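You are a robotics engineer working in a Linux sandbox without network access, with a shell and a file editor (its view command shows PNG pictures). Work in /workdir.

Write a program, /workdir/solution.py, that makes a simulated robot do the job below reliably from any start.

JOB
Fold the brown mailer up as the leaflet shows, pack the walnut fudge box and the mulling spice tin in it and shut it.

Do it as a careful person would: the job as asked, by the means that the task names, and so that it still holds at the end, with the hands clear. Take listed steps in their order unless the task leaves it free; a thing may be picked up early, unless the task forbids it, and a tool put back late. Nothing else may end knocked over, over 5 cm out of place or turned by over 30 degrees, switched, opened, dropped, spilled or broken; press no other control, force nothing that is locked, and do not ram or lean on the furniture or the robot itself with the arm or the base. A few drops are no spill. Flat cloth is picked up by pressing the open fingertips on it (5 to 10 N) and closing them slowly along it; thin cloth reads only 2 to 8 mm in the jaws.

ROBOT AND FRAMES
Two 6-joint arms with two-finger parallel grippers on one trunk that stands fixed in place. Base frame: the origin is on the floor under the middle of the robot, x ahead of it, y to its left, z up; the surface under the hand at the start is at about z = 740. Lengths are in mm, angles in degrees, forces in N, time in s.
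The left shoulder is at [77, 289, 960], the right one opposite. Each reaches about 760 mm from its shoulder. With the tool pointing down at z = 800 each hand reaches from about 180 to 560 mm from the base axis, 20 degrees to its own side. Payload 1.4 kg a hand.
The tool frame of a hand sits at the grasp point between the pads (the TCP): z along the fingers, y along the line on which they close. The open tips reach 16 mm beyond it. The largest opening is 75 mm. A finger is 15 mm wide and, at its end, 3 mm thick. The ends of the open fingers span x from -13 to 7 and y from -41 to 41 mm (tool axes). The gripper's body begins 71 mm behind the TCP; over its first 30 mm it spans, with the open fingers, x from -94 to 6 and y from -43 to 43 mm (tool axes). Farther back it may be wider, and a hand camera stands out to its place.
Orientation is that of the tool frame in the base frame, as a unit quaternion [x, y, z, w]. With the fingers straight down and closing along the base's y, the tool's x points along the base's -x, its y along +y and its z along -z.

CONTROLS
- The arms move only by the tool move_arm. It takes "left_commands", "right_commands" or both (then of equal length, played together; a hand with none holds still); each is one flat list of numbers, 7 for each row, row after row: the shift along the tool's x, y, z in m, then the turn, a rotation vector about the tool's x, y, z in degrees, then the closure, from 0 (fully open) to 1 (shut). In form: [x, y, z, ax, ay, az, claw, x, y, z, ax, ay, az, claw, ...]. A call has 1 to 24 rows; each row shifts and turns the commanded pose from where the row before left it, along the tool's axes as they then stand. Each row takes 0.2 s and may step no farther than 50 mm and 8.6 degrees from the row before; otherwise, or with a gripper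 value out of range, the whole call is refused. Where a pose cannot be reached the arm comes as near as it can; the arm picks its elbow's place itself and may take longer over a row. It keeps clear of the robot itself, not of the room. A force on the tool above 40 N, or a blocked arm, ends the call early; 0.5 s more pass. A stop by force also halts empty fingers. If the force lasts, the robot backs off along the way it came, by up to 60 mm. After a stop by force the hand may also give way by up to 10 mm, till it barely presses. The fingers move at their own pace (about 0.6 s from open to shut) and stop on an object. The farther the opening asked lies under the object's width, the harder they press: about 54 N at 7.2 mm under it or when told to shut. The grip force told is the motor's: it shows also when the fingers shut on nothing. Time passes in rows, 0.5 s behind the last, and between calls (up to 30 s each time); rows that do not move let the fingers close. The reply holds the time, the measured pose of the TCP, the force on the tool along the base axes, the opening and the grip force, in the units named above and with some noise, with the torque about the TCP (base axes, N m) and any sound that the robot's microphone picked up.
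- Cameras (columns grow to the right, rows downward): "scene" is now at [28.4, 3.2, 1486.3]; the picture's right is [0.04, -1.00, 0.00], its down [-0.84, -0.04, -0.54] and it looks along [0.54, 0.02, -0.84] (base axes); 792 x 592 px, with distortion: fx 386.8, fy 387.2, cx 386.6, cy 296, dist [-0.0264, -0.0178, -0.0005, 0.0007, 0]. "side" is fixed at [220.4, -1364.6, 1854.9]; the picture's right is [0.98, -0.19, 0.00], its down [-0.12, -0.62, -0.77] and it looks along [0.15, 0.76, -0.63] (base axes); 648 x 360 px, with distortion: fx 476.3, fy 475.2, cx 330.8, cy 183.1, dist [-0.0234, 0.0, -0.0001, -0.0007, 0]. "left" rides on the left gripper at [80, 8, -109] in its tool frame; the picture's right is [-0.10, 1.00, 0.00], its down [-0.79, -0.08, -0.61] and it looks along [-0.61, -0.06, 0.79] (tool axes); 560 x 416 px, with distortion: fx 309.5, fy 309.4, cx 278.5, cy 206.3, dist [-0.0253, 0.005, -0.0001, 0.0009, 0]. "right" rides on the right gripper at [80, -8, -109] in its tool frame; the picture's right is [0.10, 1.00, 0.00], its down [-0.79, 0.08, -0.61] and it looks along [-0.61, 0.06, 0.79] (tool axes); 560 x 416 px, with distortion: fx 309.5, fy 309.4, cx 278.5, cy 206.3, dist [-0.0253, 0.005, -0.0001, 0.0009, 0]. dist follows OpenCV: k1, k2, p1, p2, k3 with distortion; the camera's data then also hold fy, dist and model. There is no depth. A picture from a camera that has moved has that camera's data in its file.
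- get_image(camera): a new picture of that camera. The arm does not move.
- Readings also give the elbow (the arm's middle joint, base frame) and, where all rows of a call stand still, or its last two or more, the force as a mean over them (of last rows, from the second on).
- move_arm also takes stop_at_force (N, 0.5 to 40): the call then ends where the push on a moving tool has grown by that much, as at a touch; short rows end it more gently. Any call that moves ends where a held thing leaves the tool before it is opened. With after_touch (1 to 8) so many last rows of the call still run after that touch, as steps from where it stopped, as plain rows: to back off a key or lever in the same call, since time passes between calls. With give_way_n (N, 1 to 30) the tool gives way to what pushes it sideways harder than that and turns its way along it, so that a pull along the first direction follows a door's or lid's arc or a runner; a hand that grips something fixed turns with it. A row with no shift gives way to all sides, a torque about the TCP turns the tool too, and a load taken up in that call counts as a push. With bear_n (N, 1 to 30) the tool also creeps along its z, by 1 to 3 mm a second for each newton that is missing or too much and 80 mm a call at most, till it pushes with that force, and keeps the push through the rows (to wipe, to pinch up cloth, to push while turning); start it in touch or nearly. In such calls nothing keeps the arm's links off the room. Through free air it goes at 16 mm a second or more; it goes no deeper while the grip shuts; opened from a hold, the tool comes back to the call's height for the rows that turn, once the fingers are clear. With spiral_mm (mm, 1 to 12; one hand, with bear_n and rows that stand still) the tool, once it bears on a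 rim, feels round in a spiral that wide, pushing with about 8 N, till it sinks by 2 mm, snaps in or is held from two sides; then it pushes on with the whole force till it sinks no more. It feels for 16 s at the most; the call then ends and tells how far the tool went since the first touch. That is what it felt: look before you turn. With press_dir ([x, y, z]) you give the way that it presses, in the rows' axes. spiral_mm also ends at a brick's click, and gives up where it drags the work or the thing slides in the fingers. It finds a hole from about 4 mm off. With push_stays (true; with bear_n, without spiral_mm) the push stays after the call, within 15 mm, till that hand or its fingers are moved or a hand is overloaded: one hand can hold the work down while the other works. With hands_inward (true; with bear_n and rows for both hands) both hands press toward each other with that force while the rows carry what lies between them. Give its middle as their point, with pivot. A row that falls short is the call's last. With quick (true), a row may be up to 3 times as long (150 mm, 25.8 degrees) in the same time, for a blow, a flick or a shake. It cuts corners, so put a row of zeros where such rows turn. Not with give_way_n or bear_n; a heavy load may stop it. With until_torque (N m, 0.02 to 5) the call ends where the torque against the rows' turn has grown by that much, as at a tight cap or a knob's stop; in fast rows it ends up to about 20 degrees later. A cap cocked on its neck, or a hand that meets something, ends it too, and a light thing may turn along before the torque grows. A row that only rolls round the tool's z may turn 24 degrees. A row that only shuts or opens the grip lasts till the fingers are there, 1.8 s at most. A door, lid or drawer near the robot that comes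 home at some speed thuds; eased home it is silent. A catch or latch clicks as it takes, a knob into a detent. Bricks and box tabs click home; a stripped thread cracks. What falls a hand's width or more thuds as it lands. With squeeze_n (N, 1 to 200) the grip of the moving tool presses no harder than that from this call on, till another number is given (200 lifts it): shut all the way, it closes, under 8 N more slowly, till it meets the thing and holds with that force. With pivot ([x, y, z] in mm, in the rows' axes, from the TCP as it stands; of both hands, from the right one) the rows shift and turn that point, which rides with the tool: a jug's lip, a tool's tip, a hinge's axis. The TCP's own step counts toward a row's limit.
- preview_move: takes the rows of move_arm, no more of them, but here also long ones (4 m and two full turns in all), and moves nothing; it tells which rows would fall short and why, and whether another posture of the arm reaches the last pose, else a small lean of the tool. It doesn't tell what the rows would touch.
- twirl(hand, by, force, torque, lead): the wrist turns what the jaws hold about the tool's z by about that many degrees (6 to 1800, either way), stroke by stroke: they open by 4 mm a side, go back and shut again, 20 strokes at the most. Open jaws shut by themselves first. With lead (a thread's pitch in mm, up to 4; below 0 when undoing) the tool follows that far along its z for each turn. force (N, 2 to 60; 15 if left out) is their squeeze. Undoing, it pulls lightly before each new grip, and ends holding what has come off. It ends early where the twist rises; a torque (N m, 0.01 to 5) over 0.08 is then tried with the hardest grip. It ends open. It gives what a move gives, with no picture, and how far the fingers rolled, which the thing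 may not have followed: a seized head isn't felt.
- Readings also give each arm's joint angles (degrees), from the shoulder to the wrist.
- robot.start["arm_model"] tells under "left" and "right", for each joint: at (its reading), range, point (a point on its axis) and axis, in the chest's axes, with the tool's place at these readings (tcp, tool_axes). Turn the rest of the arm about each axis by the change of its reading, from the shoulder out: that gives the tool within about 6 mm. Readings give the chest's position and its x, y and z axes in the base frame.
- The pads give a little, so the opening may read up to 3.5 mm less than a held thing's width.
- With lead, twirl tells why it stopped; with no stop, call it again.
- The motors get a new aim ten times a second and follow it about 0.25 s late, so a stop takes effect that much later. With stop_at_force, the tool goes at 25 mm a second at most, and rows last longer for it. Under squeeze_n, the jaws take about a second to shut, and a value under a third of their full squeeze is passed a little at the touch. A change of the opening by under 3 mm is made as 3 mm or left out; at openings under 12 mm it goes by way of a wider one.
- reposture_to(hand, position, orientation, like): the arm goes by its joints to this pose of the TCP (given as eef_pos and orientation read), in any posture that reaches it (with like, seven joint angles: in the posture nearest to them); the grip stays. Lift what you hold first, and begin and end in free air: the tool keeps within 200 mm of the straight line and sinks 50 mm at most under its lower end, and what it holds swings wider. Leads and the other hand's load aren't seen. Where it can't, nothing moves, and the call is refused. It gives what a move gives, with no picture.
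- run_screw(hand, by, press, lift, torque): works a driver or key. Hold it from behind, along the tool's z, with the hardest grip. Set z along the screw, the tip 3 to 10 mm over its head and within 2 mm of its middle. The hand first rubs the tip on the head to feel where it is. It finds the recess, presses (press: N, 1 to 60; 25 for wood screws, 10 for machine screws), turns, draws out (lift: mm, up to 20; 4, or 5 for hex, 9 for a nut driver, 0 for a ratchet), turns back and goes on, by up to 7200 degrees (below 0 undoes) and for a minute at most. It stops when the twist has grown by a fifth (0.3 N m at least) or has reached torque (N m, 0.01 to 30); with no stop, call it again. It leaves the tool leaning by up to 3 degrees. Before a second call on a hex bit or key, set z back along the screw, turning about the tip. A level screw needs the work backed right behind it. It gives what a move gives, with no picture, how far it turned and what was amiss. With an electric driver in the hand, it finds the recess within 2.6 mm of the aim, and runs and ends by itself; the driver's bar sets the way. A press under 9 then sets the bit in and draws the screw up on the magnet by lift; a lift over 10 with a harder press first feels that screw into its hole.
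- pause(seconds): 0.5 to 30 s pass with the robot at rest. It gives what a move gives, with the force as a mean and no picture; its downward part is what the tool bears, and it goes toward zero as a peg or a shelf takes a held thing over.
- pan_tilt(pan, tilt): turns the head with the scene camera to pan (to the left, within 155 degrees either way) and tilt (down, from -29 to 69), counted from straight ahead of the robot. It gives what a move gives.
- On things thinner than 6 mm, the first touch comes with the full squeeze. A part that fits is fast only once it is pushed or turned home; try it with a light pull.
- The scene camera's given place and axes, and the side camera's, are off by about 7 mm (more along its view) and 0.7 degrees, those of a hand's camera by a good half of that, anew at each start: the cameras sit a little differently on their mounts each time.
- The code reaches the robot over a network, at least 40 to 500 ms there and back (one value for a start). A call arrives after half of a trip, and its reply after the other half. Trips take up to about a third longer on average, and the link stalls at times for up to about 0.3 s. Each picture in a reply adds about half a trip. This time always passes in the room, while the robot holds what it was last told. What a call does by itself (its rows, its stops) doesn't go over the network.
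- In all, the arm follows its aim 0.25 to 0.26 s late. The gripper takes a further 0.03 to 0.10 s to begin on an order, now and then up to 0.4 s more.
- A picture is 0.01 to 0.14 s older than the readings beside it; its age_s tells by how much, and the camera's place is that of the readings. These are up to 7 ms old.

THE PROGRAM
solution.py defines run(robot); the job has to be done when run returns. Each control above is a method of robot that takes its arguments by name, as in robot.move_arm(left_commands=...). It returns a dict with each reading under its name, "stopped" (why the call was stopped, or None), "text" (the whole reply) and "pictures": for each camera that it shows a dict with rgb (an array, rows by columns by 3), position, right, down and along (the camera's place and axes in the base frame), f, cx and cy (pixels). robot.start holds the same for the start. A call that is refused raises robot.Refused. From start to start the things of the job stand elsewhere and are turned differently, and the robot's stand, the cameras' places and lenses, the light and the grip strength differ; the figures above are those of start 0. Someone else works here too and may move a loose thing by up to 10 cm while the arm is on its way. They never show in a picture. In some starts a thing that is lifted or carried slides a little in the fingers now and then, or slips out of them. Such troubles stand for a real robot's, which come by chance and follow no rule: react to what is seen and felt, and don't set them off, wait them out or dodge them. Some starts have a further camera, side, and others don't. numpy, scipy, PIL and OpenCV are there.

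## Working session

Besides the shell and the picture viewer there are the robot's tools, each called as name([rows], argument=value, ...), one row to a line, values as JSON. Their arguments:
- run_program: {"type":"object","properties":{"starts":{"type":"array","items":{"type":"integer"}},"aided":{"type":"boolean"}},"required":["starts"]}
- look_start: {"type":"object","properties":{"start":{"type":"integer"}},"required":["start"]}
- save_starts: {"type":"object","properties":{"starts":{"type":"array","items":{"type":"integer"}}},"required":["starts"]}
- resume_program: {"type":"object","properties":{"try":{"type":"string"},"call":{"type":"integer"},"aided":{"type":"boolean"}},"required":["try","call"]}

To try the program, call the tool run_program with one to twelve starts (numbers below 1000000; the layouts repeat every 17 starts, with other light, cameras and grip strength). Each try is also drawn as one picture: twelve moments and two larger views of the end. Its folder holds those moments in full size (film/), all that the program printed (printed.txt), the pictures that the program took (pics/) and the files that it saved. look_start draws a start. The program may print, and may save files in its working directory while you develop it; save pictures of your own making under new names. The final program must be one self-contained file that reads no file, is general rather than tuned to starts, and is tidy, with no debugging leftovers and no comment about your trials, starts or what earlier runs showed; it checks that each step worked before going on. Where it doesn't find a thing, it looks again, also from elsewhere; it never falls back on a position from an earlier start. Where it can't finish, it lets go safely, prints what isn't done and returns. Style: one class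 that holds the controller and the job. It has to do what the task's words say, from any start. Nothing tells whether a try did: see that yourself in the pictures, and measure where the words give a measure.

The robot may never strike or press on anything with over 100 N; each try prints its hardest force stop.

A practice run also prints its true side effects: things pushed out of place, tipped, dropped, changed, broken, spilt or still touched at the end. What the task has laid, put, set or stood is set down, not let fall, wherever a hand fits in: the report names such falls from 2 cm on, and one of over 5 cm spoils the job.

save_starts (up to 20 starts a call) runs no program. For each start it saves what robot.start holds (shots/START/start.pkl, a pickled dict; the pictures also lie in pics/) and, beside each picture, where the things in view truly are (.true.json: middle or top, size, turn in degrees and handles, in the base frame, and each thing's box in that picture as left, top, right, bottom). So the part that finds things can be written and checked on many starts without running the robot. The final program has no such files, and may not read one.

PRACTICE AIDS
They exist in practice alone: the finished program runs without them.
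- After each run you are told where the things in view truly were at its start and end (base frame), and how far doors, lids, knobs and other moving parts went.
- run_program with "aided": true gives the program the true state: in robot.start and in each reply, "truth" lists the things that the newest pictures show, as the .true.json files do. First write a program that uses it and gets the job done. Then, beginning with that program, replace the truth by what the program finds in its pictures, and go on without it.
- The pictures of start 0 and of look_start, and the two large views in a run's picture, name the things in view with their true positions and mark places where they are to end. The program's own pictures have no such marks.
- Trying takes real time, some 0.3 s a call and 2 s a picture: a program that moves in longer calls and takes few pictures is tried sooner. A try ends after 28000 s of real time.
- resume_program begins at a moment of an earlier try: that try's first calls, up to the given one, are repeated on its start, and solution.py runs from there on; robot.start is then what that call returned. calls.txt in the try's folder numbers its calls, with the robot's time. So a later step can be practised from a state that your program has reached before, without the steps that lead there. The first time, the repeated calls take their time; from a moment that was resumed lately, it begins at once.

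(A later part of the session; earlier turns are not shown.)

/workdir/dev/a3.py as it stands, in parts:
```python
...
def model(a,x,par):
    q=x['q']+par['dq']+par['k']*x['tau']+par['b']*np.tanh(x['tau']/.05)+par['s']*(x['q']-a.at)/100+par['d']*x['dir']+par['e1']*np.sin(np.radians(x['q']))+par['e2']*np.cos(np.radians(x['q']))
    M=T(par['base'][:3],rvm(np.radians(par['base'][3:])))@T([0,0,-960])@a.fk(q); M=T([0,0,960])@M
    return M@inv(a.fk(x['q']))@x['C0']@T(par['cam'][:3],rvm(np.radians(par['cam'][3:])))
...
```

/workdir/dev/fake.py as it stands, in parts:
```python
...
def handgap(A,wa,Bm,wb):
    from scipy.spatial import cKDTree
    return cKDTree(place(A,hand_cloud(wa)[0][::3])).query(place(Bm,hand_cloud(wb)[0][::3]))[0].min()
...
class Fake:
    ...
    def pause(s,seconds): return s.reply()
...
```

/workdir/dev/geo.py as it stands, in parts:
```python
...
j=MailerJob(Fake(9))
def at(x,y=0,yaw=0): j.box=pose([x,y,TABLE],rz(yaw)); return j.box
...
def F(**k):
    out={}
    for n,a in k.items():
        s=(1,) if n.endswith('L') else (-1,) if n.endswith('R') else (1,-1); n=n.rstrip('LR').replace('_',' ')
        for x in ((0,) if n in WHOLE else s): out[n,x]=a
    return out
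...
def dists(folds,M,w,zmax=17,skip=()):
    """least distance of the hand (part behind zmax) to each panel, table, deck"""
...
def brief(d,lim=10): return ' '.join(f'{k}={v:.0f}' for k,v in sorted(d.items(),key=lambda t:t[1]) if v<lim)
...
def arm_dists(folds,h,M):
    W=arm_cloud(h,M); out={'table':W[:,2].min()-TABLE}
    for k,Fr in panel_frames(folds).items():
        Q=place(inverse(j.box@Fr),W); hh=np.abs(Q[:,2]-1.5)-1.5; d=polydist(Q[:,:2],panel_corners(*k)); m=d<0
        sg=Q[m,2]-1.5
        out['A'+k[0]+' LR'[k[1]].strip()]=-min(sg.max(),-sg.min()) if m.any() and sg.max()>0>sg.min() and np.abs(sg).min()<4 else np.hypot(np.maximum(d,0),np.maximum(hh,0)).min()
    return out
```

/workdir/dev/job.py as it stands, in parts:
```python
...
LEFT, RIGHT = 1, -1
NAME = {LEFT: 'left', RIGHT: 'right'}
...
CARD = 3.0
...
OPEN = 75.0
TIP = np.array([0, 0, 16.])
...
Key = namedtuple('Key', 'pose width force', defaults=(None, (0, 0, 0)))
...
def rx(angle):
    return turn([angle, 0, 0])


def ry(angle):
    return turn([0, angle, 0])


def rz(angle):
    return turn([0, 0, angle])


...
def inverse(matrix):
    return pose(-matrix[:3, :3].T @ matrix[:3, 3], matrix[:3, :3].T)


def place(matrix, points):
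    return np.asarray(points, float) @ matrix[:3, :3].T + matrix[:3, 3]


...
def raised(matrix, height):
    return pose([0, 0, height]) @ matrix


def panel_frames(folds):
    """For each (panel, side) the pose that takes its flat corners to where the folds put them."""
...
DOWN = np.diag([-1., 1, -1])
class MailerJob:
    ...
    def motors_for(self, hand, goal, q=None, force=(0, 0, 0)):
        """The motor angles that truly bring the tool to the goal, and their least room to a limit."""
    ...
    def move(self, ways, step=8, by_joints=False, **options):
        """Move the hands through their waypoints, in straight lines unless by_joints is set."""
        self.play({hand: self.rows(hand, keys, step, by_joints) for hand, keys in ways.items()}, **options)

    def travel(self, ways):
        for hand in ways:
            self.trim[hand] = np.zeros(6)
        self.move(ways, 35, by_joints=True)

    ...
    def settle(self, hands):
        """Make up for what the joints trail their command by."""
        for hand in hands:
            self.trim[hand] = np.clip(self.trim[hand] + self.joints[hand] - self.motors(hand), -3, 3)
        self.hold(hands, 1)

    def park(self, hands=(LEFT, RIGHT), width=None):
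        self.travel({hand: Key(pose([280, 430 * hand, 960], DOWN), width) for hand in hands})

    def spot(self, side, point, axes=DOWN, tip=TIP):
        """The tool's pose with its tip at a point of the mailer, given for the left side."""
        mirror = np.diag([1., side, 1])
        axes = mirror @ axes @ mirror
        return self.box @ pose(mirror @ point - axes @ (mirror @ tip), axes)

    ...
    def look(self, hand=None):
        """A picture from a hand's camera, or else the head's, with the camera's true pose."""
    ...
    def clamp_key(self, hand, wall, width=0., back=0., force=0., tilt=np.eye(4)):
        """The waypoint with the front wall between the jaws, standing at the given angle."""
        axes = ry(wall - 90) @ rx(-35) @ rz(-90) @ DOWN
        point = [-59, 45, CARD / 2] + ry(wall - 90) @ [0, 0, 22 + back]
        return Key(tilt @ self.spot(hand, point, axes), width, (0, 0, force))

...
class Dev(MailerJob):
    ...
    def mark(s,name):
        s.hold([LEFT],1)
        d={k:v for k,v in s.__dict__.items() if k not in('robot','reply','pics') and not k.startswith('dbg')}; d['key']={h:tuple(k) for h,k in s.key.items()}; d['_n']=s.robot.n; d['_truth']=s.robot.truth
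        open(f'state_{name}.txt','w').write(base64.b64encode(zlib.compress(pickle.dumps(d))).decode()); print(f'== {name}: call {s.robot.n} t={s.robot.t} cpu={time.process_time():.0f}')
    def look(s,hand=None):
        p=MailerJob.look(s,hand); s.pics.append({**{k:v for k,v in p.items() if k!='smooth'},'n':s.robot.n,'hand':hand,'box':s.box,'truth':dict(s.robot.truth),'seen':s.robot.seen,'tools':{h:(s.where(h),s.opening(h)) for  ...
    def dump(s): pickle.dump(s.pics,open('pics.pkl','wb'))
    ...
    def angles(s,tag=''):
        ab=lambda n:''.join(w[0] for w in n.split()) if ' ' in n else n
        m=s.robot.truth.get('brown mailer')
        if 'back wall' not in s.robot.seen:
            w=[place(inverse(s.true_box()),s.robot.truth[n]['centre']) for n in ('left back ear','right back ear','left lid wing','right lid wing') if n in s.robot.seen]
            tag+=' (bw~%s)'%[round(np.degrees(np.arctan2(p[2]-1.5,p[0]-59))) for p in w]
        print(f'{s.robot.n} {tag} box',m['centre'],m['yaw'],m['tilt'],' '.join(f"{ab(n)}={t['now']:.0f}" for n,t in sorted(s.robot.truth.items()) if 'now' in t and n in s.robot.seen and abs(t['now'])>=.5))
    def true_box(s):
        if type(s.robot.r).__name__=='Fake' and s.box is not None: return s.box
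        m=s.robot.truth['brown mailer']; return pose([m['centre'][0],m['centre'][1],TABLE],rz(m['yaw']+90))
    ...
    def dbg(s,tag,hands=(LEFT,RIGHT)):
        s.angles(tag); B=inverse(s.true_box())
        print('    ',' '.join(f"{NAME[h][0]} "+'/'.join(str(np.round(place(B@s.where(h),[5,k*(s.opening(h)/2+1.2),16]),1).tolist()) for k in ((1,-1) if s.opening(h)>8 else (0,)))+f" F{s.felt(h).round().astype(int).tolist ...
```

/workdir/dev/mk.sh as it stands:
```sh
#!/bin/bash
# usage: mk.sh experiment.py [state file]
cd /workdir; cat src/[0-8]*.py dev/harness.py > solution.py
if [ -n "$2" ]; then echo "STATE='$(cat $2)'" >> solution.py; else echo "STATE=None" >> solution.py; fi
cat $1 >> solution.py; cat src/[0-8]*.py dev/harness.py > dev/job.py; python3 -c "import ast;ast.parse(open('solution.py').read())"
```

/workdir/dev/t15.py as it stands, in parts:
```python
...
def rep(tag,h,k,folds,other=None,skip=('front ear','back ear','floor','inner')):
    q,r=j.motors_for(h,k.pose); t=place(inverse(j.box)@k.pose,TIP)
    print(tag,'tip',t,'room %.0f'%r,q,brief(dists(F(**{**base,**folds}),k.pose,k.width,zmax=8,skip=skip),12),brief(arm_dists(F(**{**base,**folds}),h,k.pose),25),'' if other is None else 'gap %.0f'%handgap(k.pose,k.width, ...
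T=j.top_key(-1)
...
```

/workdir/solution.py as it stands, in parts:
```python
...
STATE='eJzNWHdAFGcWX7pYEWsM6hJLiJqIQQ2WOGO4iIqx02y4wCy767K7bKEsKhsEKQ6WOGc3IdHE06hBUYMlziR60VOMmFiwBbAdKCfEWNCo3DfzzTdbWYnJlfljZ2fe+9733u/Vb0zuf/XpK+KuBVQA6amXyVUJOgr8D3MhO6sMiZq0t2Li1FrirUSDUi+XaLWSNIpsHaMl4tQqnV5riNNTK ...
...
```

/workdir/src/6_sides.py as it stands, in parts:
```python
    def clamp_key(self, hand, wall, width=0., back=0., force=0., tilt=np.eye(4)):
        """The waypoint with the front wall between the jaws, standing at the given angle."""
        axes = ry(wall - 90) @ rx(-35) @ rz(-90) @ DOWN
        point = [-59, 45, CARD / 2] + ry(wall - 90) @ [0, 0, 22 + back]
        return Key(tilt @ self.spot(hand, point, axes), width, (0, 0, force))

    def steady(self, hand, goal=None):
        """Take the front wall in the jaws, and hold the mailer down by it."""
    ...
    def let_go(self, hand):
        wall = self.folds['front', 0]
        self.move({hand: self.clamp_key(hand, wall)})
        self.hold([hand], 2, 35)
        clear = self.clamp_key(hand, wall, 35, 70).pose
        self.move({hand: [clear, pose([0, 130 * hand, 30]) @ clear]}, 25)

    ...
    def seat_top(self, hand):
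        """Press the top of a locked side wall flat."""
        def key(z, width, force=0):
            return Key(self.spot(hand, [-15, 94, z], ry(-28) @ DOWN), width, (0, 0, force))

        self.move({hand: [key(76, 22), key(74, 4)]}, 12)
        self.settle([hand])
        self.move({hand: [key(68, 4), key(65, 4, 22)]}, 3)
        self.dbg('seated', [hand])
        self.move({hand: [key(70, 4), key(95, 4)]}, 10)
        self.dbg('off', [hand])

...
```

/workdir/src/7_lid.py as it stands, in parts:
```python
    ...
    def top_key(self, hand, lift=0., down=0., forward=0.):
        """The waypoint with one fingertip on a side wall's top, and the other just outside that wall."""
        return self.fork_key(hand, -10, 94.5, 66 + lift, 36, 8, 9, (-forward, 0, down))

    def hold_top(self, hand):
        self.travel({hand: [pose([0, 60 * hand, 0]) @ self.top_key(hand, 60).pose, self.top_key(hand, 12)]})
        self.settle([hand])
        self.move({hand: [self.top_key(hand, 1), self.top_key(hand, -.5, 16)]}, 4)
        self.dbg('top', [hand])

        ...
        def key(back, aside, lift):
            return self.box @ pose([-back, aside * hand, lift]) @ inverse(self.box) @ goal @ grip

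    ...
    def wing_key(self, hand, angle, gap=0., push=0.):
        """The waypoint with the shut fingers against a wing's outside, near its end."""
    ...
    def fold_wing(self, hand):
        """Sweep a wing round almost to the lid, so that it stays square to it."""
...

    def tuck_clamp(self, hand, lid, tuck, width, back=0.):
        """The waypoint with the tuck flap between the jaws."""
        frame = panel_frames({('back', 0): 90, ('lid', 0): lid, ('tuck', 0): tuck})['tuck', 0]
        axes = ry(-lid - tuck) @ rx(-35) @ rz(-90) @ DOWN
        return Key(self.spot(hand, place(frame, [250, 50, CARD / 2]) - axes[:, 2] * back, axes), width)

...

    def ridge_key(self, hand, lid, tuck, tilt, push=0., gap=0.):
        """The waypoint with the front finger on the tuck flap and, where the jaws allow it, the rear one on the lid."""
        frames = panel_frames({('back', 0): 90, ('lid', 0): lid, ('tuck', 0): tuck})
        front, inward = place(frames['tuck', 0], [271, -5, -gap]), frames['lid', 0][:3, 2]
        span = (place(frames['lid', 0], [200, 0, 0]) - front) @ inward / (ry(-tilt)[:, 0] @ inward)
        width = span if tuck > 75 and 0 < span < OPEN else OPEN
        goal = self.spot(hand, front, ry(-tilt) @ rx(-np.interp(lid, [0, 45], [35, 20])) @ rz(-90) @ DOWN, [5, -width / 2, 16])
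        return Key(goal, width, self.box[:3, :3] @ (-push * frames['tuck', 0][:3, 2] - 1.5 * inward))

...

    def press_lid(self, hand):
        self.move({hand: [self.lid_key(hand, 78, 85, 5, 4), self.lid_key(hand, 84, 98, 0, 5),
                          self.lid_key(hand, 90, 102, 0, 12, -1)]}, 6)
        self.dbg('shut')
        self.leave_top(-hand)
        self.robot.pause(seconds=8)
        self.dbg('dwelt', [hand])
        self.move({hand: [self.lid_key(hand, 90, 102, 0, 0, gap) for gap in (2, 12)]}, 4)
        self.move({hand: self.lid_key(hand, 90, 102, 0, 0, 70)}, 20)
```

resume_program(try="056_start4", call=310, aided=true)

```text
start 4: the program ran to its end; ended at 789 s after 31 calls; force stops 0; side effects: none; picture: runs/058_start4/film.png
truly, at the start (base frame, mm): brown mailer middle [272.0, -24.0, 741.0], turned -107.0 degrees; walnut fudge box middle [328.0, 281.0, 750.0], turned -102.0 degrees; brown mailer inside top [276.0, -25.0, 743.0], turned -107.0 degrees; mulling spice tin middle [344.0, -349.0, 749.0], turned -73.0 degrees; brown mailer left outer wall middle [309.0, 101.0, 741.0], turned to -0.0 degrees (shut 90.0, open 0.0); brown mailer left wall top middle [319.0, 134.0, 741.0], turned to 0.0 degrees (shut 90.0, open 0.0); brown mailer left inner wall middle [329.0, 167.0, 741.0], turned to 0.0 degrees (shut 90.0, open 0.0); brown mailer left back ear middle [392.0, 67.0, 741.0], turned to 0.0 degrees (shut 90.0, open 0.0); brown mailer left front ear middle [221.0, 118.0, 741.0], turned to -0.0 degrees (shut 90.0, open 0.0); brown mailer back wall middle [359.0, -49.0, 741.0], turned to -0.0 degrees (shut 90.0, open 0.0); brown mailer front wall middle [186.0, 2.0, 741.0], turned to 0.0 degrees (shut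 90.0, open 0.0); brown mailer right back ear middle [324.0, -165.0, 741.0], turned to 0.0 degrees (shut 90.0, open 0.0); brown mailer right outer wall middle [236.0, -148.0, 741.0], turned to -0.0 degrees (shut 90.0, open 0.0); brown mailer left lid wing middle [477.0, 31.0, 741.0], turned to 0.0 degrees (shut 90.0, open 0.0); brown mailer right wall top middle [226.0, -182.0, 741.0], turned to 0.0 degrees (shut 90.0, open 0.0); brown mailer right inner wall middle [216.0, -215.0, 741.0], turned to 0.0 degrees (shut 90.0, open 0.0)
truly, at the end (base frame, mm): brown mailer middle [407.0, -4.0, 741.0], turned -96.0 degrees; teal t-shirt middle [506.0, -629.0, 774.0], its own corners (two of the hem, then the upper outer ends) [[506.0, -698.0, 742.0], [507.0, -641.0, 741.0], [600.0, -601.0, 741.0], [425.0, -688.0, 745.0]], the middle of its top edge [512.0, -538.0, 741.0], 21% lying open; brown mailer right wall top middle [397.0, -98.0, 805.0], turned to 80.3 degrees (shut 90.0, open 0.0); brown mailer right lid wing middle [395.0, -88.0, 818.0], turned to 95.5 degrees (shut 90.0, open 0.0); brown mailer right outer wall middle [396.0, -102.0, 773.0], turned to 89.6 degrees (shut 90.0, open 0.0); brown mailer right inner wall middle [397.0, -95.0, 775.0], turned to 99.0 degrees (shut 90.0, open 0.0); brown mailer left wall top middle [417.0, 91.0, 805.0], turned to 87.0 degrees (shut 90.0, open 0.0); brown mailer left lid wing middle [413.0, 81.0, 818.0], turned to 94.3 degrees (shut 90.0, open 0.0); brown mailer left outer wall middle [417.0, 94.0, 773.0], turned to 89.6 degrees (shut 90.0, open 0.0); brown mailer tuck flap middle [343.0, 3.0, 868.0], turned to 37.8 degrees (shut 90.0, open 0.0)
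truly, parts that move: brown mailer left outer wall turns from 90 (shut) to 0 (open) degrees: -0 at the start, -0 to 89.6 on the way, 89.6 at the end; brown mailer left wall top turns from 90 (shut) to 0 (open) degrees: 0 at the start, 0 to 87.1 on the way, 87 at the end; brown mailer left inner wall turns from 90 (shut) to 0 (open) degrees: 0 at the start, 0 to 92.3 on the way, 92.3 at the end; brown mailer left back ear turns from 90 (shut) to 0 (open) degrees: 0 at the start, 0 to 0 on the way, 0 at the end; brown mailer left front ear turns from 90 (shut) to 0 (open) degrees: -0 at the start, -0 to -0 on the way, -0 at the end; brown mailer back wall turns from 90 (shut) to 0 (open) degrees: -0 at the start, -0 to 91.2 on the way, 91.2 at the end; brown mailer front wall turns from 90 (shut) to 0 (open) degrees: 0 at the start, 0 to 90.4 on the way, 90.4 at the end; brown mailer right back ear turns from 90 (shut) to 0 (open) degrees: 0 at the start, 0 to 0 on the way, 0 at the end
w=90 rwt=80
     r [-10.1,-96.8,65.8] F[0,-2,19] w7 g0
316 bent box [394.0, -1.0, 741.0] -90.0 0 bw=88 fw=90 liw=92 llw=94 low=90 lwt=87 lid=-2 riw=99 rlw=96 row=90 rwt=80 tf=78
     l [58.0,53.6,184.4] F[-2,1,3] w6 g3
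319 free box [394.0, -1.0, 741.0] -90.0 0 bw=89 fw=90 liw=92 llw=94 low=90 lwt=87 lid=1 riw=99 rlw=96 row=90 rwt=80 tf=44
     l [28.0,91.4,236.8]/[1.5,91.1,209.1] F[0,-2,1] w36 g0
== creased: call 321 t=737.0 cpu=1
323 26/64 box [394.0, -1.0, 741.0] -90.0 0 bw=91 fw=90 liw=92 llw=94 low=90 lwt=87 lid=27 riw=99 rlw=96 row=90 rwt=80 tf=59
     l [44.2,-6.0,160.2]/[-30.2,-5.7,168.9] F[-2,3,0] w72 g0 r [-10.2,-96.4,65.7] F[0,-3,19] w7 g0
324 47/82 box [394.0, -1.0, 741.0] -90.0 0 bw=91 fw=90 liw=92 llw=94 low=90 lwt=87 lid=50 riw=99 rlw=96 row=90 rwt=80 tf=69
     l [2.8,-3.3,113.3]/[-59.9,-3.5,122.4] F[1,-3,4] w61 g2 r [-10.1,-96.4,65.7] F[-1,-2,17] w7 g0
325 51/95 box [394.0, -1.0, 741.0] -90.0 0 bw=91 fw=90 liw=92 llw=94 low=90 lwt=87 lid=57 riw=99 rlw=96 row=90 rwt=80 tf=69
     l [-2.7,-2.8,106.5]/[-63.3,-2.9,109.4] F[-2,-1,4] w58 g2 r [-10.1,-96.4,65.7] F[-1,-3,19] w7 g0
327 54/116 box [407.0, -4.0, 741.0] -96.0 0 bw=89 fw=90 liw=92 llw=94 low=90 lwt=87 lid=68 riw=99 rlw=96 row=90 rwt=80 tf=69
     l [-10.6,4.0,103.4]/[-59.1,-1.2,95.5] F[-4,2,2] w47 g2 r [-11.6,-92.2,66.7]/[-10.7,-100.7,60.3] F[0,-1,14] w8 g4
328 68/112 box [407.0, -4.0, 741.0] -96.0 0 bw=89 fw=90 liw=92 llw=94 low=90 lwt=87 lid=80 riw=99 rlw=96 row=90 rwt=80 tf=68
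     l [-15.3,3.5,88.4]/[-63.8,-1.4,68.7] F[-2,0,2] w50 g1 r [-11.6,-92.2,66.7]/[-10.7,-100.7,60.3] F[0,-1,14] w8 g4
329 73 box [407.0, -4.0, 741.0] -96.0 0 bw=90 fw=90 liw=92 llw=94 low=90 lwt=87 lid=75 riw=99 rlw=96 row=90 rwt=80 tf=50
     l [-5.1,-1.3,91.8]/[-80.1,-9.3,76.8] F[-2,2,0] w74 g0 r [-11.7,-92.2,66.7]/[-10.8,-100.7,60.3] F[0,-1,16] w8 g4
== tucked: call 331 t=756.3 cpu=1
332 shut box [407.0, -4.0, 741.0] -96.0 0 bw=91 fw=90 llw=94 low=90 lwt=87 lid=86 riw=99 rlw=96 row=90 rwt=80 tf=38
     l [-30.0,-5.7,71.0]/[-106.0,-13.3,62.2] F[0,1,8] w74 g1 r [-11.6,-92.2,66.7]/[-10.7,-100.7,60.3] F[1,-2,15] w8 g3
335 dwelt box [407.0, -4.0, 741.0] -96.0 0 bw=91 fw=90 llw=94 low=90 lwt=87 lid=87 riw=99 rlw=96 row=90 rwt=80 tf=38
     l [-30.1,-5.7,70.9]/[-106.1,-13.3,62.1] F[0,1,9] w74 g0
339 end (bw~[129, 129]) box [407.0, -4.0, 741.0] -96.0 0 llw=94 low=90 lwt=87 riw=99 rlw=96 row=90 rwt=80 tf=38
341 end (bw~[129, 129]) box [407.0, -4.0, 741.0] -96.0 0 llw=94 low=90 lwt=87 riw=99 rlw=96 row=90 rwt=80 tf=38
```

```bash
cd /workdir && cat > dev/t16.py <<'E'
from geo import *
np.set_printoptions(precision=0,suppress=True)
base=dict(back=90,front=89,outer=90,top=90,inner=90,front_ear=90,back_ear=90,wing=-8)
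def rep(tag,h,k,folds,other=None,skip=('front ear','back ear','floor','inner'),q0=None):
    q,r=j.motors_for(h,k.pose,q0); t=place(inverse(j.box)@k.pose,TIP)
    print(tag,'room %.0f'%r,q,brief(dists(F(**{**base,**folds}),k.pose,k.width,zmax=8,skip=skip),25),brief(arm_dists(F(**{**base,**folds}),h,k.pose),25),'' if other is None else 'gap %.0f'%handgap(k.pose,k.width,other.pose,other.width)); return q
print(j.model[1]['range'].T)
j.folds={('front',0):89}
for x in (398,425):
  at(x,0); T=j.clamp_key(-1,89)
  for lean in (50,62,72):
    q=None
    for t in (0,40,80,100,112,120):
        l=-t/25
        frame = panel_frames({('back', 0): 90, ('lid', 0): l, ('tuck', 0): t})['tuck', 0]
        axes = ry(-l - t) @ rx(-lean) @ rz(-90) @ DOWN
        q=rep('%d lean %d t %d'%(x,lean,t),1,Key(j.spot(1, place(frame, [254, 45, 1.5]), axes), 5),dict(lid=l,tuck=t),T,q0=q)
E
cd dev && python3 t16.py
```

```text
[[-148.  -88.    2.  -88.    2. -118.]
 [ 173.  118.  175.   88.  178.  118.]]
398 lean 50 t 0 room 42 [ 20.  29.  84.  45.  44. -61.] tuck=1 lid=19  gap 101
398 lean 50 t 40 room 48 [ 26.   7. 127.  -9.  59. -66.] tuck=1 lid=19  gap 92
398 lean 50 t 80 room 13 [ 31.  23. 151. -75.  70. -83.] tuck=1 lid=18  gap 62
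398 lean 50 t 100 room -99 [  31.   46.  150. -100.   71.  -93.] tuck=1 deck=16 lid=17  gap 44
398 lean 50 t 112 room -99 [  30.   59.  152. -100.   70.  -99.] tuck=1 lid=15 front=18 topL=18 deck=20 outerL=22  gap 44
398 lean 50 t 120 room -99 [  29.   67.  187. -100.   67. -103.] front=0 tuck=1 topL=4 outerL=8 lid=12  gap 44
398 lean 62 t 0 room 30 [ 16.  27.  93.  32.  32. -58.] tuck=1 lid=17  gap 100
398 lean 62 t 40 room 41 [ 20.  11. 130. -19.  43. -67.] tuck=1 lid=16  gap 93
398 lean 62 t 80 room 11 [ 23.  26. 149. -77.  51. -83.] tuck=1 lid=16  gap 82
398 lean 62 t 100 room -99 [  24.   45.  148. -100.   51.  -93.] tuck=1 lid=14  gap 68
398 lean 62 t 112 room -99 [  23.   55.  146. -100.   50.  -99.] tuck=1 lid=12 topL=18 outerL=18 front=19 wingL=23  gap 68
398 lean 62 t 120 room -99 [  22.   62.  146. -100.   49. -102.] topL=0 tuck=1 outerL=1 lid=10 front=11 wingL=19  gap 68
398 lean 72 t 0 room 20 [ 13.  26. 102.  16.  22. -52.] tuck=1 lid=15  gap 100
398 lean 72 t 40 room 28 [ 16.  16. 130. -29.  30. -65.] tuck=1 lid=14  gap 93
398 lean 72 t 80 room 10 [ 18.  30. 145. -78.  36. -83.] tuck=1 lid=14 wingL=24  gap 86
398 lean 72 t 100 room -99 [  18.   44.  143. -100.   36.  -93.] tuck=1 lid=13 wingL=20  gap 84
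398 lean 72 t 112 room -99 [  18.   53.  141. -100.   35.  -99.] tuck=1 lid=10 wingL=16  gap 85
398 lean 72 t 120 room -99 [  18.   58.  139. -100.   35. -103.] tuck=1 topL=8 lid=9 outerL=9 wingL=10  gap 85
425 lean 50 t 0 room 38 [ 19.  35.  74.  50.  43. -62.] tuck=1 lid=19  gap 101
425 lean 50 t 40 room 50 [ 24.  12. 121.  -7.  57. -68.] tuck=1 lid=19  gap 92
425 lean 50 t 80 room 16 [ 28.  25. 146. -72.  68. -83.] tuck=1 lid=18  gap 62
425 lean 50 t 100 room -99 [  29.   46.  144. -100.   69.  -93.] tuck=1 lid=17  gap 44
425 lean 50 t 112 room -99 [  28.   58.  142. -100.   67.  -99.] tuck=1 lid=15 front=18 topL=18 outerL=22  gap 44
425 lean 50 t 120 room -99 [  27.   66.  142. -100.   65. -102.] front=0 tuck=1 topL=4 outerL=8 lid=12  gap 44
425 lean 62 t 0 room 29 [ 15.  33.  84.  37.  31. -60.] tuck=1 lid=17  gap 100
425 lean 62 t 40 room 40 [ 19.  16. 123. -16.  42. -68.] tuck=1 lid=16  gap 93
425 lean 62 t 80 room 14 [ 21.  29. 143. -74.  49. -83.] tuck=1 lid=16  gap 82
425 lean 62 t 100 room -99 [  22.   45.  141. -100.   50.  -93.] tuck=1 lid=14  gap 68
425 lean 62 t 112 room -99 [  21.   55.  138. -100.   49.  -98.] tuck=1 lid=12 topL=18 outerL=18 front=19 wingL=23  gap 68
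425 lean 62 t 120 room -99 [  21.   62.  136. -100.   47. -102.] topL=0 tuck=1 outerL=1 lid=10 front=11 wingL=19  gap 68
425 lean 72 t 0 room 20 [ 13.  32.  93.  21.  22. -54.] tuck=1 lid=15  gap 100
425 lean 72 t 40 room 27 [ 15.  21. 124. -25.  29. -66.] tuck=1 lid=14  gap 93
425 lean 72 t 80 room 14 [ 17.  32. 139. -74.  34. -83.] tuck=1 lid=14 wingL=24  gap 86
425 lean 72 t 100 room -8 [ 17.  45. 137. -96.  35. -93.] tuck=1 lid=13 wingL=20  gap 84
425 lean 72 t 112 room -99 [  16.   53.  134. -100.   34.  -99.] tuck=1 lid=10 wingL=16  gap 85
425 lean 72 t 120 room -99 [  16.   58.  131. -100.   33. -102.] tuck=1 topL=8 lid=9 outerL=9 wingL=10  gap 85
```

```bash
cd /workdir && grep -A1 -E "shut|pressed|seated|off |heard" runs/054_start4/printed.txt | tail -44 | cut -c1-190
```

```text
124 off box [347.0, 2.0, 742.0] -90.0 0 bw=66 fw=129 lfe=-6 lwt=1 lid=0 rbe=2 rfe=-2 rlw=-10 row=0
     l [-59.4,117.0,7.3] F[-2,-3,12] w7 g0 r [-62.5,-40.2,118.8] F[0,0,-1] w0 g0
--
197 shut box [404.0, 2.0, 742.0] -88.0 0 bw=86 lbe=90 lfe=88 llw=-10 lwt=1 rbe=90 rfe=90 riw=123 rlw=-10 row=90 rwt=57
     r [19.1,-90.8,19.1]/[19.0,-101.5,19.2] F[2,0,0] w8 g55
199 pressed box [405.0, 2.0, 741.0] -88.0 0 bw=86 lbe=90 lfe=88 llw=-10 lwt=1 rbe=90 rfe=90 riw=114 rlw=-10 row=90 rwt=66
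     r [20.4,-91.6,16.2]/[20.2,-103.0,16.4] F[-9,-2,25] w9 g11
200 pressed box [405.0, 2.0, 741.0] -88.0 0 bw=86 lbe=90 lfe=88 llw=-10 lwt=1 rbe=90 rfe=90 riw=108 rlw=-10 row=90 rwt=72
     r [20.9,-91.4,14.2]/[20.7,-103.0,14.4] F[-8,0,28] w9 g11
  [201] heard: click, click
202 off box [406.0, 1.0, 742.0] -87.0 0 bw=87 lbe=89 lfe=88 llw=-10 lwt=1 rbe=90 rfe=90 riw=99 rlw=-10 row=90 rwt=80
     r [14.8,-81.7,76.3]/[13.7,-112.5,76.9] F[-1,0,-2] w28 g0
--
229 shut (bw~[131, 132, 90]) box [401.0, -2.0, 743.0] -90.0 1 fw=87 lbe=90 lfe=90 liw=108 llw=-10 low=90 lwt=72 rbe=90 rfe=90 riw=99 row=90 rwt=80
     l [17.3,100.3,19.5]/[17.1,89.4,19.6] F[2,-3,0] w8 g59
  [231] heard: click, click
231 pressed box [400.0, -2.0, 741.0] -90.0 0 bw=91 fw=86 lbe=90 lfe=90 liw=98 low=90 lwt=82 rbe=90 rfe=90 riw=99 row=90 rwt=80
     l [20.3,100.1,15.0]/[20.2,88.3,15.1] F[-7,0,17] w9 g5
233 off (bw~[131, 129, 91]) box [400.0, -2.0, 744.0] -91.0 2 fw=89 lbe=90 lfe=90 liw=92 llw=-10 low=90 lwt=87 rbe=90 rfe=90 riw=99 row=90 rwt=80
     l [17.9,110.7,76.6]/[18.7,80.0,77.2] F[0,-1,-2] w28 g0
```

```bash
cd /workdir && python3 - <<'E'
s=open('src/7_lid.py').read()
a=s.index('    def tuck_clamp('); b=s.index('    def ridge_key(')
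new='''    def tuck_clamp(self, hand, tuck, width, back=0., push=0.):
        """The waypoint with the tuck flap between the jaws; past the wrist's range, the outer finger alone bends it on."""
        lid, roll = -np.interp(tuck, [0, 80], [0, 4]), min(tuck, 80)
        frame = panel_frames({('back', 0): 90, ('lid', 0): lid, ('tuck', 0): tuck})['tuck', 0]
        axes = ry(-lid - roll) @ rx(-55) @ rz(-90) @ DOWN
        point = place(frame, [268, 45, 0 if push else (CARD - width) / 2]) - axes[:, 2] * back
        return Key(self.spot(hand, point, axes, [5, width / 2, 16]), width, self.box[:3, :3] @ frame[:3, 2] * -push)

    def crease_tuck(self, hand):
        """Bend the tuck flap well past square, while the lid still stands."""
        self.travel({hand: [self.tuck_clamp(hand, 0, 40, 110), self.tuck_clamp(hand, 0, 40, 65)]})
        self.move({hand: [self.tuck_clamp(hand, 0, 40), self.tuck_clamp(hand, 4, 12)]}, 12)
        self.move({hand: [self.tuck_clamp(hand, tuck, 6) for tuck in range(16, 81, 16)]}, 9)
        self.dbg('bent', [hand])
        self.move({hand: [self.tuck_clamp(hand, tuck, width, push=push)
                          for tuck, width, push in ((85, 10, 4), (95, 18, 7), (105, 24, 8), (113, 26, 8))]}, 4)
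        self.dbg('pushed', [hand])
        self.robot.pause(seconds=5)
        self.move({hand: [self.tuck_clamp(hand, 95, 30, push=4), self.tuck_clamp(hand, 78, 34, push=1),
                          self.tuck_clamp(hand, 66, 36)]}, 7)
        self.move({hand: self.tuck_clamp(hand, 66, 36, 70)}, 18)
        self.dbg('free', [hand])

'''
s=s[:a]+new+s[b:]
a=s.index('    def ridge_key('); b=s.index('    def press_lid(')
new='''    def ridge_key(self, hand, lid, tuck, tilt, push=0., gap=0., slack=OPEN):
        """The waypoint with the front finger on the tuck flap, and the rear one short of the lid by the slack."""
        frames = panel_frames({('back', 0): 90, ('lid', 0): lid, ('tuck', 0): tuck})
        front, inward = place(frames['tuck', 0], [273, -30, -gap]), frames['lid', 0][:3, 2]
        span = (place(frames['lid', 0], [200, 0, 0]) - front) @ inward / (ry(-tilt)[:, 0] @ inward)
        width = min(abs(span) + slack, OPEN)
        axes = ry(-tilt) @ rx(-np.interp(lid, [0, 45], [35, 27])) @ rz(-90) @ DOWN
        goal = self.spot(hand, front, axes, [5, -width / 2, 16])
        return Key(goal, width, self.box[:3, :3] @ (-push * frames['tuck', 0][:3, 2] - (slack <= 0) * 2 * inward))

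    def lid_key(self, hand, lid, radius, tilt, force=0., gap=0.):
        """The waypoint with the rear one of the open fingers on the lid."""
        rear = place(panel_frames({('back', 0): 90, ('lid', 0): lid})['lid', 0], [122 + radius, -25, -gap])
        goal = self.spot(hand, rear, ry(-tilt) @ rx(-27) @ rz(-90) @ DOWN, [5, OPEN / 2, 16])
        return Key(goal, OPEN, (0, 0, force))

    def tuck_in(self, hand):
        """Swing the lid down, bend the tuck flap toward it, and steer the flap in behind the front wall."""
        def keys(*stages, **options):
            return {hand: [self.ridge_key(hand, *stage, **options) for stage in stages]}

        start = self.ridge_key(hand, 0, 62, 14, gap=12)
        self.travel({hand: [start._replace(pose=raised(start.pose, 35))]})
        self.move(keys((0, 62, 14, 0, 12), (0, 66, 12, 1), (10, 72, 8, 3), (22, 80, 8, 4)), 11, squeeze_n=200)
        self.dbg('22/80')
        self.move(keys((34, 92, 12, 5), (42, 103, 16, 6)), 9)
        self.dbg('42/103')
        self.move({**keys((48, 114, 18, 7), slack=8), -hand: self.top_key(-hand, -.5, 18, 4)}, 5)
        self.settle([hand])
        self.dbg('48/114')
        self.move(keys((55, 114, 18, 6.5), (62, 114, 20, 6.5), (68, 111, 22, 6), slack=-1), 4)
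        self.dbg('68/111')
        self.move({hand: [self.lid_key(hand, 70, 60, 11, 3), self.lid_key(hand, 73, 70, 7, 3)],
                   -hand: self.top_key(-hand, -.5, 14)}, 4)
        self.dbg('73')

'''
s=s[:a]+new+s[b:]
open('src/7_lid.py','w').write(s)
s=open('src/6_sides.py').read()
s=s.replace("[-15, 94, z], ry(-28)","[-15, 92, z], ry(-28)").replace("[key(76, 22), key(74, 4)]","[key(78, 22), key(76, 0), key(75, 0)]").replace("[key(68, 4), key(65, 4, 22)]","[key(68, 0), key(65, 0, 20)]").replace("[key(70, 4), key(95, 4)]","[key(70, 0), key(95, 0)]")
open('src/6_sides.py','w').write(s)
E
cat > dev/e32.py <<'E'
def run(robot):
    j=Dev(robot,STATE)
    try: job(j)
    except Stuck as e: print('STUCK',e); j.dbg('stuck')
    j.dump()
def job(j):
    j.travel({RIGHT:Key(j.spot(RIGHT,[-15,94,110],ry(-28)@DOWN),0)}); j.seat_top(RIGHT)
    for h in NAME:
        j.steady(-h)
        if h==LEFT: j.crease_tuck(h); j.look()
        j.fold_wing(h); j.park([h]); j.let_go(-h); j.look(); j.angles('free'); j.box=j.true_box()
    j.hold_top(RIGHT); j.mark('wings')
    j.tuck_in(LEFT); j.look(); j.mark('tucked'); j.press_lid(LEFT); j.park(); j.look(); j.angles('end'); j.robot.pause(seconds=10); j.look(); j.angles('end')
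E
dev/mk.sh dev/e32.py runs/056_start4/state_packed.txt
cat > dev/t15.py <<'E'
from geo import *
np.set_printoptions(precision=0,suppress=True)
at(398,0); base=dict(back=90,front=89,outer=90,top=90,inner=90,front_ear=90,back_ear=90,wing=90); j.folds={('front',0):89}
def rep(tag,h,k,folds,other=None,skip=('front ear','back ear','floor','inner')):
    q,r=j.motors_for(h,k.pose); t=place(inverse(j.box)@k.pose,TIP)
    print(tag,'room %.0f'%r,q,brief(dists(F(**{**base,**folds}),k.pose,k.width,zmax=8,skip=skip),14),brief(arm_dists(F(**{**base,**folds}),h,k.pose),25),'' if other is None else 'gap %.0f'%handgap(k.pose,k.width,other.pose,other.width))
C=j.clamp_key(-1,89); T=j.top_key(-1)
for t,w,b,p in ((0,40,110,0),(0,40,0,0),(80,6,0,0),(95,18,0,7),(113,26,0,8),(66,36,0,0),(66,36,70,0)): rep('clamp %d'%t,1,j.tuck_clamp(1,t,w,b,p),dict(lid=-min(t,80)/20,tuck=t,wing=-9),C)
for a in (-10,50,120,160): rep('wing %d'%a,1,j.wing_key(1,a),dict(wingL=a,wingR=-9,tuck=66),C)
for b in (0,55,110): rep('steady',1,j.clamp_key(1,89,34,b),dict(tuck=66))
for st in ((0,62,14,0,12),(10,72,8),(22,80,8),(34,92,12),(42,103,16),(48,114,18,0,0,8),(55,114,18,0,0,-1),(62,114,20,0,0,-1),(68,111,22,0,0,-1)):
    k=j.ridge_key(1,*st); print(round(k.width),place(inverse(j.box)@k.pose,[[5,-k.width/2,16],[5,k.width/2,16]]).ravel(),end=' '); rep(str(st),1,k,dict(lid=st[0],tuck=st[1]),T)
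for st in ((70,60,11),(73,70,7),(78,85,5),(84,98,0),(90,102,0)):
    k=j.lid_key(1,*st); print(round(k.width),place(inverse(j.box)@k.pose,[[5,-k.width/2,16],[5,k.width/2,16]]).ravel(),end=' '); rep(str(st),1,k,dict(lid=st[0],tuck=98),T)
E
cd dev && python3 t15.py; cd .. && python3 dev/fake.py 4 | grep -i -E "stuck|error|end box" | cut -c1-150
```

```text
clamp 0 room 13 [  6.  27.  69.  75.  35. -79.]   gap 202
clamp 0 room 37 [ 19.  27.  84.  44.  39. -60.]   gap 99
clamp 80 room 13 [ 30.  20. 154. -75.  64. -82.] tuck=1  gap 72
clamp 95 room 7 [ 30.  25. 154. -81.  64. -82.] tuck=1  gap 60
clamp 113 room 3 [ 30.  30. 154. -85.  64. -82.] tuck=3 deck=12  gap 53
clamp 66 room 27 [ 28.   9. 148. -50.  61. -75.]   gap 72
clamp 66 room 17 [ 20.  -9. 158. -40.  53. -79.]   gap 124
wing -10 room 28 [ 2. 51. 77. 48. 30. -1.] wingL=-1  gap 166
wing 50 room 32 [  3.  32. 116.   6.  34.  26.] wingL=4  gap 138
wing 120 room 37 [ 14.  23. 138. -33.  54.  61.] wingL=7  gap 88
wing 160 room 37 [ 20.  24. 138. -40.  69.  72.] wingL=3 tuck=4 lid=10  gap 73
steady room 49 [ 34.  27. 126.   5.  62. -51.] topL=7 outerL=13 Atuck=-6 
steady room 53 [ 34.  19. 122.  17.  62. -50.]   
steady room 58 [ 34.  12. 116.  30.  62. -50.]   
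75 [ 33. -30. 208. 105. -30. 226.] (0, 62, 14, 0, 12) room 43 [ 36.  32.  70.  45.  69. -52.]   gap 85
75 [  3. -30. 183.  77. -30. 194.] (10, 72, 8) room 42 [ 37.  32.  74.  46.  68. -50.] tuck=6  gap 73
75 [-20. -30. 164.  54. -30. 174.] (22, 80, 8) room 47 [ 40.  30.  82.  41.  71. -48.] tuck=7  gap 69
75 [-36. -30. 138.  38. -30. 154.] (34, 92, 12) room 56 [ 43.  26.  93.  32.  76. -46.] tuck=7  gap 66
75 [-40. -30. 120.  32. -30. 140.] (42, 103, 16) room 63 [ 45.  25.  99.  25.  81. -46.] tuck=7  gap 63
49 [-39. -30. 106.   8. -30. 121.] (48, 114, 18, 0, 0, 8) room 69 [ 47.  25. 105.  19.  84. -45.] tuck=5 lid=11  gap 50
44 [-43. -30.  94.  -1. -30. 107.] (55, 114, 18, 0, 0, -1) room 67 [ 48.  25. 108.  15.  84. -44.] tuck=4 lid=4  gap 42
47 [-46. -30.  81.  -1. -30.  97.] (62, 114, 20, 0, 0, -1) room 64 [ 49.  25. 111.  11.  86. -44.] tuck=3 lid=5  gap 36
52 [-49. -30.  70.  -1. -30.  90.] (68, 111, 22, 0, 0, -1) room 61 [ 50.  26. 114.   6.  87. -44.] tuck=3 lid=6 front=13  gap 32
75 [-70. -25.  72.   3. -25.  86.] (70, 60, 11) room 69 [ 47.  28. 106.  18.  79. -43.] lid=7  gap 35
75 [-82. -25.  77.  -8. -25.  86.] (73, 70, 7) room 66 [ 47.  28. 105.  22.  76. -42.] lid=8  gap 36
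75 [-99. -25.  77. -24. -25.  84.] (78, 85, 5) room 65 [ 48.  27. 106.  23.  75. -40.] lid=8  gap 35
75 [-113.  -25.   76.  -38.  -25.   76.] (84, 98, 0) room 62 [ 47.  28. 105.  26.  72. -39.] lid=8  gap 31
75 [-118.  -25.   66.  -43.  -25.   66.] (90, 102, 0) room 65 [ 48.  29. 107.  23.  72. -39.] lid=8  gap 25
343 end box [395.0, -1.0, 741.0] -90.0 0 bw=91 fw=89 lbe=90 lfe=90 liw=92 llw=-10 low=90 lwt=87 rbe=90 rfe=90 riw=99 rlw=-9 row=90 rwt=80
345 end box [395.0, -1.0, 741.0] -90.0 0 bw=91 fw=89 lbe=90 lfe=90 liw=92 llw=-10 low=90 lwt=87 rbe=90 rfe=90 riw=99 rlw=-9 row=90 rwt=80
```

```bash
cd /workdir && cat > dev/t16.py <<'E'
from geo import *
np.set_printoptions(precision=0,suppress=True)
at(398,0); base=dict(back=90,front=89,outer=90,top=90,inner=90,front_ear=90,back_ear=90,wing=-9); j.folds={('front',0):89}
def rep(tag,h,k,folds,other=None,skip=('front ear','back ear','floor','inner')):
    q,r=j.motors_for(h,k.pose); t=place(inverse(j.box)@k.pose,TIP)
    print(tag,'room %.0f'%r,q,brief(dists(F(**{**base,**folds}),k.pose,k.width,zmax=8,skip=skip),20),brief(arm_dists(F(**{**base,**folds}),h,k.pose),45),'' if other is None else 'gap %.0f'%handgap(k.pose,k.width,other.pose,other.width))
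for lean,v,z in ((35,45,22),(45,45,36),(48,48,42),(52,45,42)):
  for t in (45,66,90,113):
    axes = ry(-1) @ rx(-lean) @ rz(-90) @ DOWN
    rep(str((lean,v,z,t)),1,Key(j.spot(1,[-59,v,1.5+z],axes),0),dict(tuck=t))
E
cd dev && python3 t16.py
```

```text
(35, 45, 22, 45) room 50 [ 34.  27. 125.   5.  62. -51.] front=-9 topL=7 outerL=13 Atuck=-7 Alid=37 
(35, 45, 22, 66) room 50 [ 34.  27. 125.   5.  62. -51.] front=-9 topL=7 outerL=13 Atuck=-6 Alid=37 
(35, 45, 22, 90) room 50 [ 34.  27. 125.   5.  62. -51.] front=-9 topL=7 outerL=13 tuck=15 Atuck=11 Alid=37 
(35, 45, 22, 113) room 50 [ 34.  27. 125.   5.  62. -51.] front=-9 topL=7 outerL=13 tuck=17 Atuck=31 Alid=37 
(45, 45, 36, 45) room 44 [ 30.  25. 131.  -3.  52. -51.] front=-9 topL=7 outerL=12 Atuck=4 Alid=43 
(45, 45, 36, 66) room 44 [ 30.  25. 131.  -3.  52. -51.] front=-9 topL=7 outerL=12 Atuck=12 Alid=43 
(45, 45, 36, 90) room 44 [ 30.  25. 131.  -3.  52. -51.] front=-9 topL=7 outerL=12 tuck=13 Atuck=26 Alid=43 
(45, 45, 36, 113) room 44 [ 30.  25. 131.  -3.  52. -51.] front=-9 topL=7 outerL=12 tuck=16 Atuck=41 Alid=43 
(48, 48, 42, 45) room 42 [ 28.  24. 133.  -5.  49. -52.] front=-9 topL=6 outerL=12 Atuck=14 
(48, 48, 42, 66) room 42 [ 28.  24. 133.  -5.  49. -52.] front=-9 topL=6 outerL=12 Atuck=21 
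(48, 48, 42, 90) room 42 [ 28.  24. 133.  -5.  49. -52.] front=-9 topL=6 outerL=12 tuck=13 Atuck=35 
(48, 48, 42, 113) room 42 [ 28.  24. 133.  -5.  49. -52.] front=-9 topL=6 outerL=12 tuck=16  
(52, 45, 42, 45) room 40 [ 27.  25. 135. -10.  45. -51.] front=-9 topL=5 outerL=10 Atuck=21 
(52, 45, 42, 66) room 40 [ 27.  25. 135. -10.  45. -51.] front=-9 topL=5 outerL=10 Atuck=26 
(52, 45, 42, 90) room 40 [ 27.  25. 135. -10.  45. -51.] front=-9 topL=5 outerL=10 tuck=13 Atuck=37 
(52, 45, 42, 113) room 40 [ 27.  25. 135. -10.  45. -51.] front=-9 topL=5 outerL=10 tuck=16  
```

```bash
cd /workdir && python3 - <<'E'
s=open('src/6_sides.py').read()
s=s.replace("""        axes = ry(wall - 90) @ rx(-35) @ rz(-90) @ DOWN
        point = [-59, 45, CARD / 2] + ry(wall - 90) @ [0, 0, 22 + back]
""","""        lean, height = (52, 42) if ('tuck', 0) in self.folds else (35, 22)
        axes = ry(wall - 90) @ rx(-lean) @ rz(-90) @ DOWN
        point = [-59, 45, CARD / 2] + ry(wall - 90) @ [0, 0, height + back]
""")
open('src/6_sides.py','w').write(s)
s=open('src/7_lid.py').read()
s=s.replace("lid, roll = -np.interp(tuck, [0, 80], [0, 4]), min(tuck, 80)","lid, roll = -np.interp(tuck, [0, 80], [0, 4]), np.interp(tuck, [0, 80, 113], [0, 80, 73])")
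open('src/7_lid.py','w').write(s)
s=open('dev/e32.py').read()
s=s.replace("j.seat_top(RIGHT)\n","j.seat_top(RIGHT); j.folds['tuck',0]=0\n")
open('dev/e32.py','w').write(s)
E
dev/mk.sh dev/e32.py runs/056_start4/state_packed.txt;  python3 dev/fake.py 4 | grep -i -E "stuck|error|end box" | cut -c1-150
```

```text
343 end box [395.0, -1.0, 741.0] -90.0 0 bw=91 fw=89 lbe=90 lfe=90 liw=92 llw=-10 low=90 lwt=87 rbe=90 rfe=90 riw=99 rlw=-9 row=90 rwt=80
345 end box [395.0, -1.0, 741.0] -90.0 0 bw=91 fw=89 lbe=90 lfe=90 liw=92 llw=-10 low=90 lwt=87 rbe=90 rfe=90 riw=99 rlw=-9 row=90 rwt=80
```

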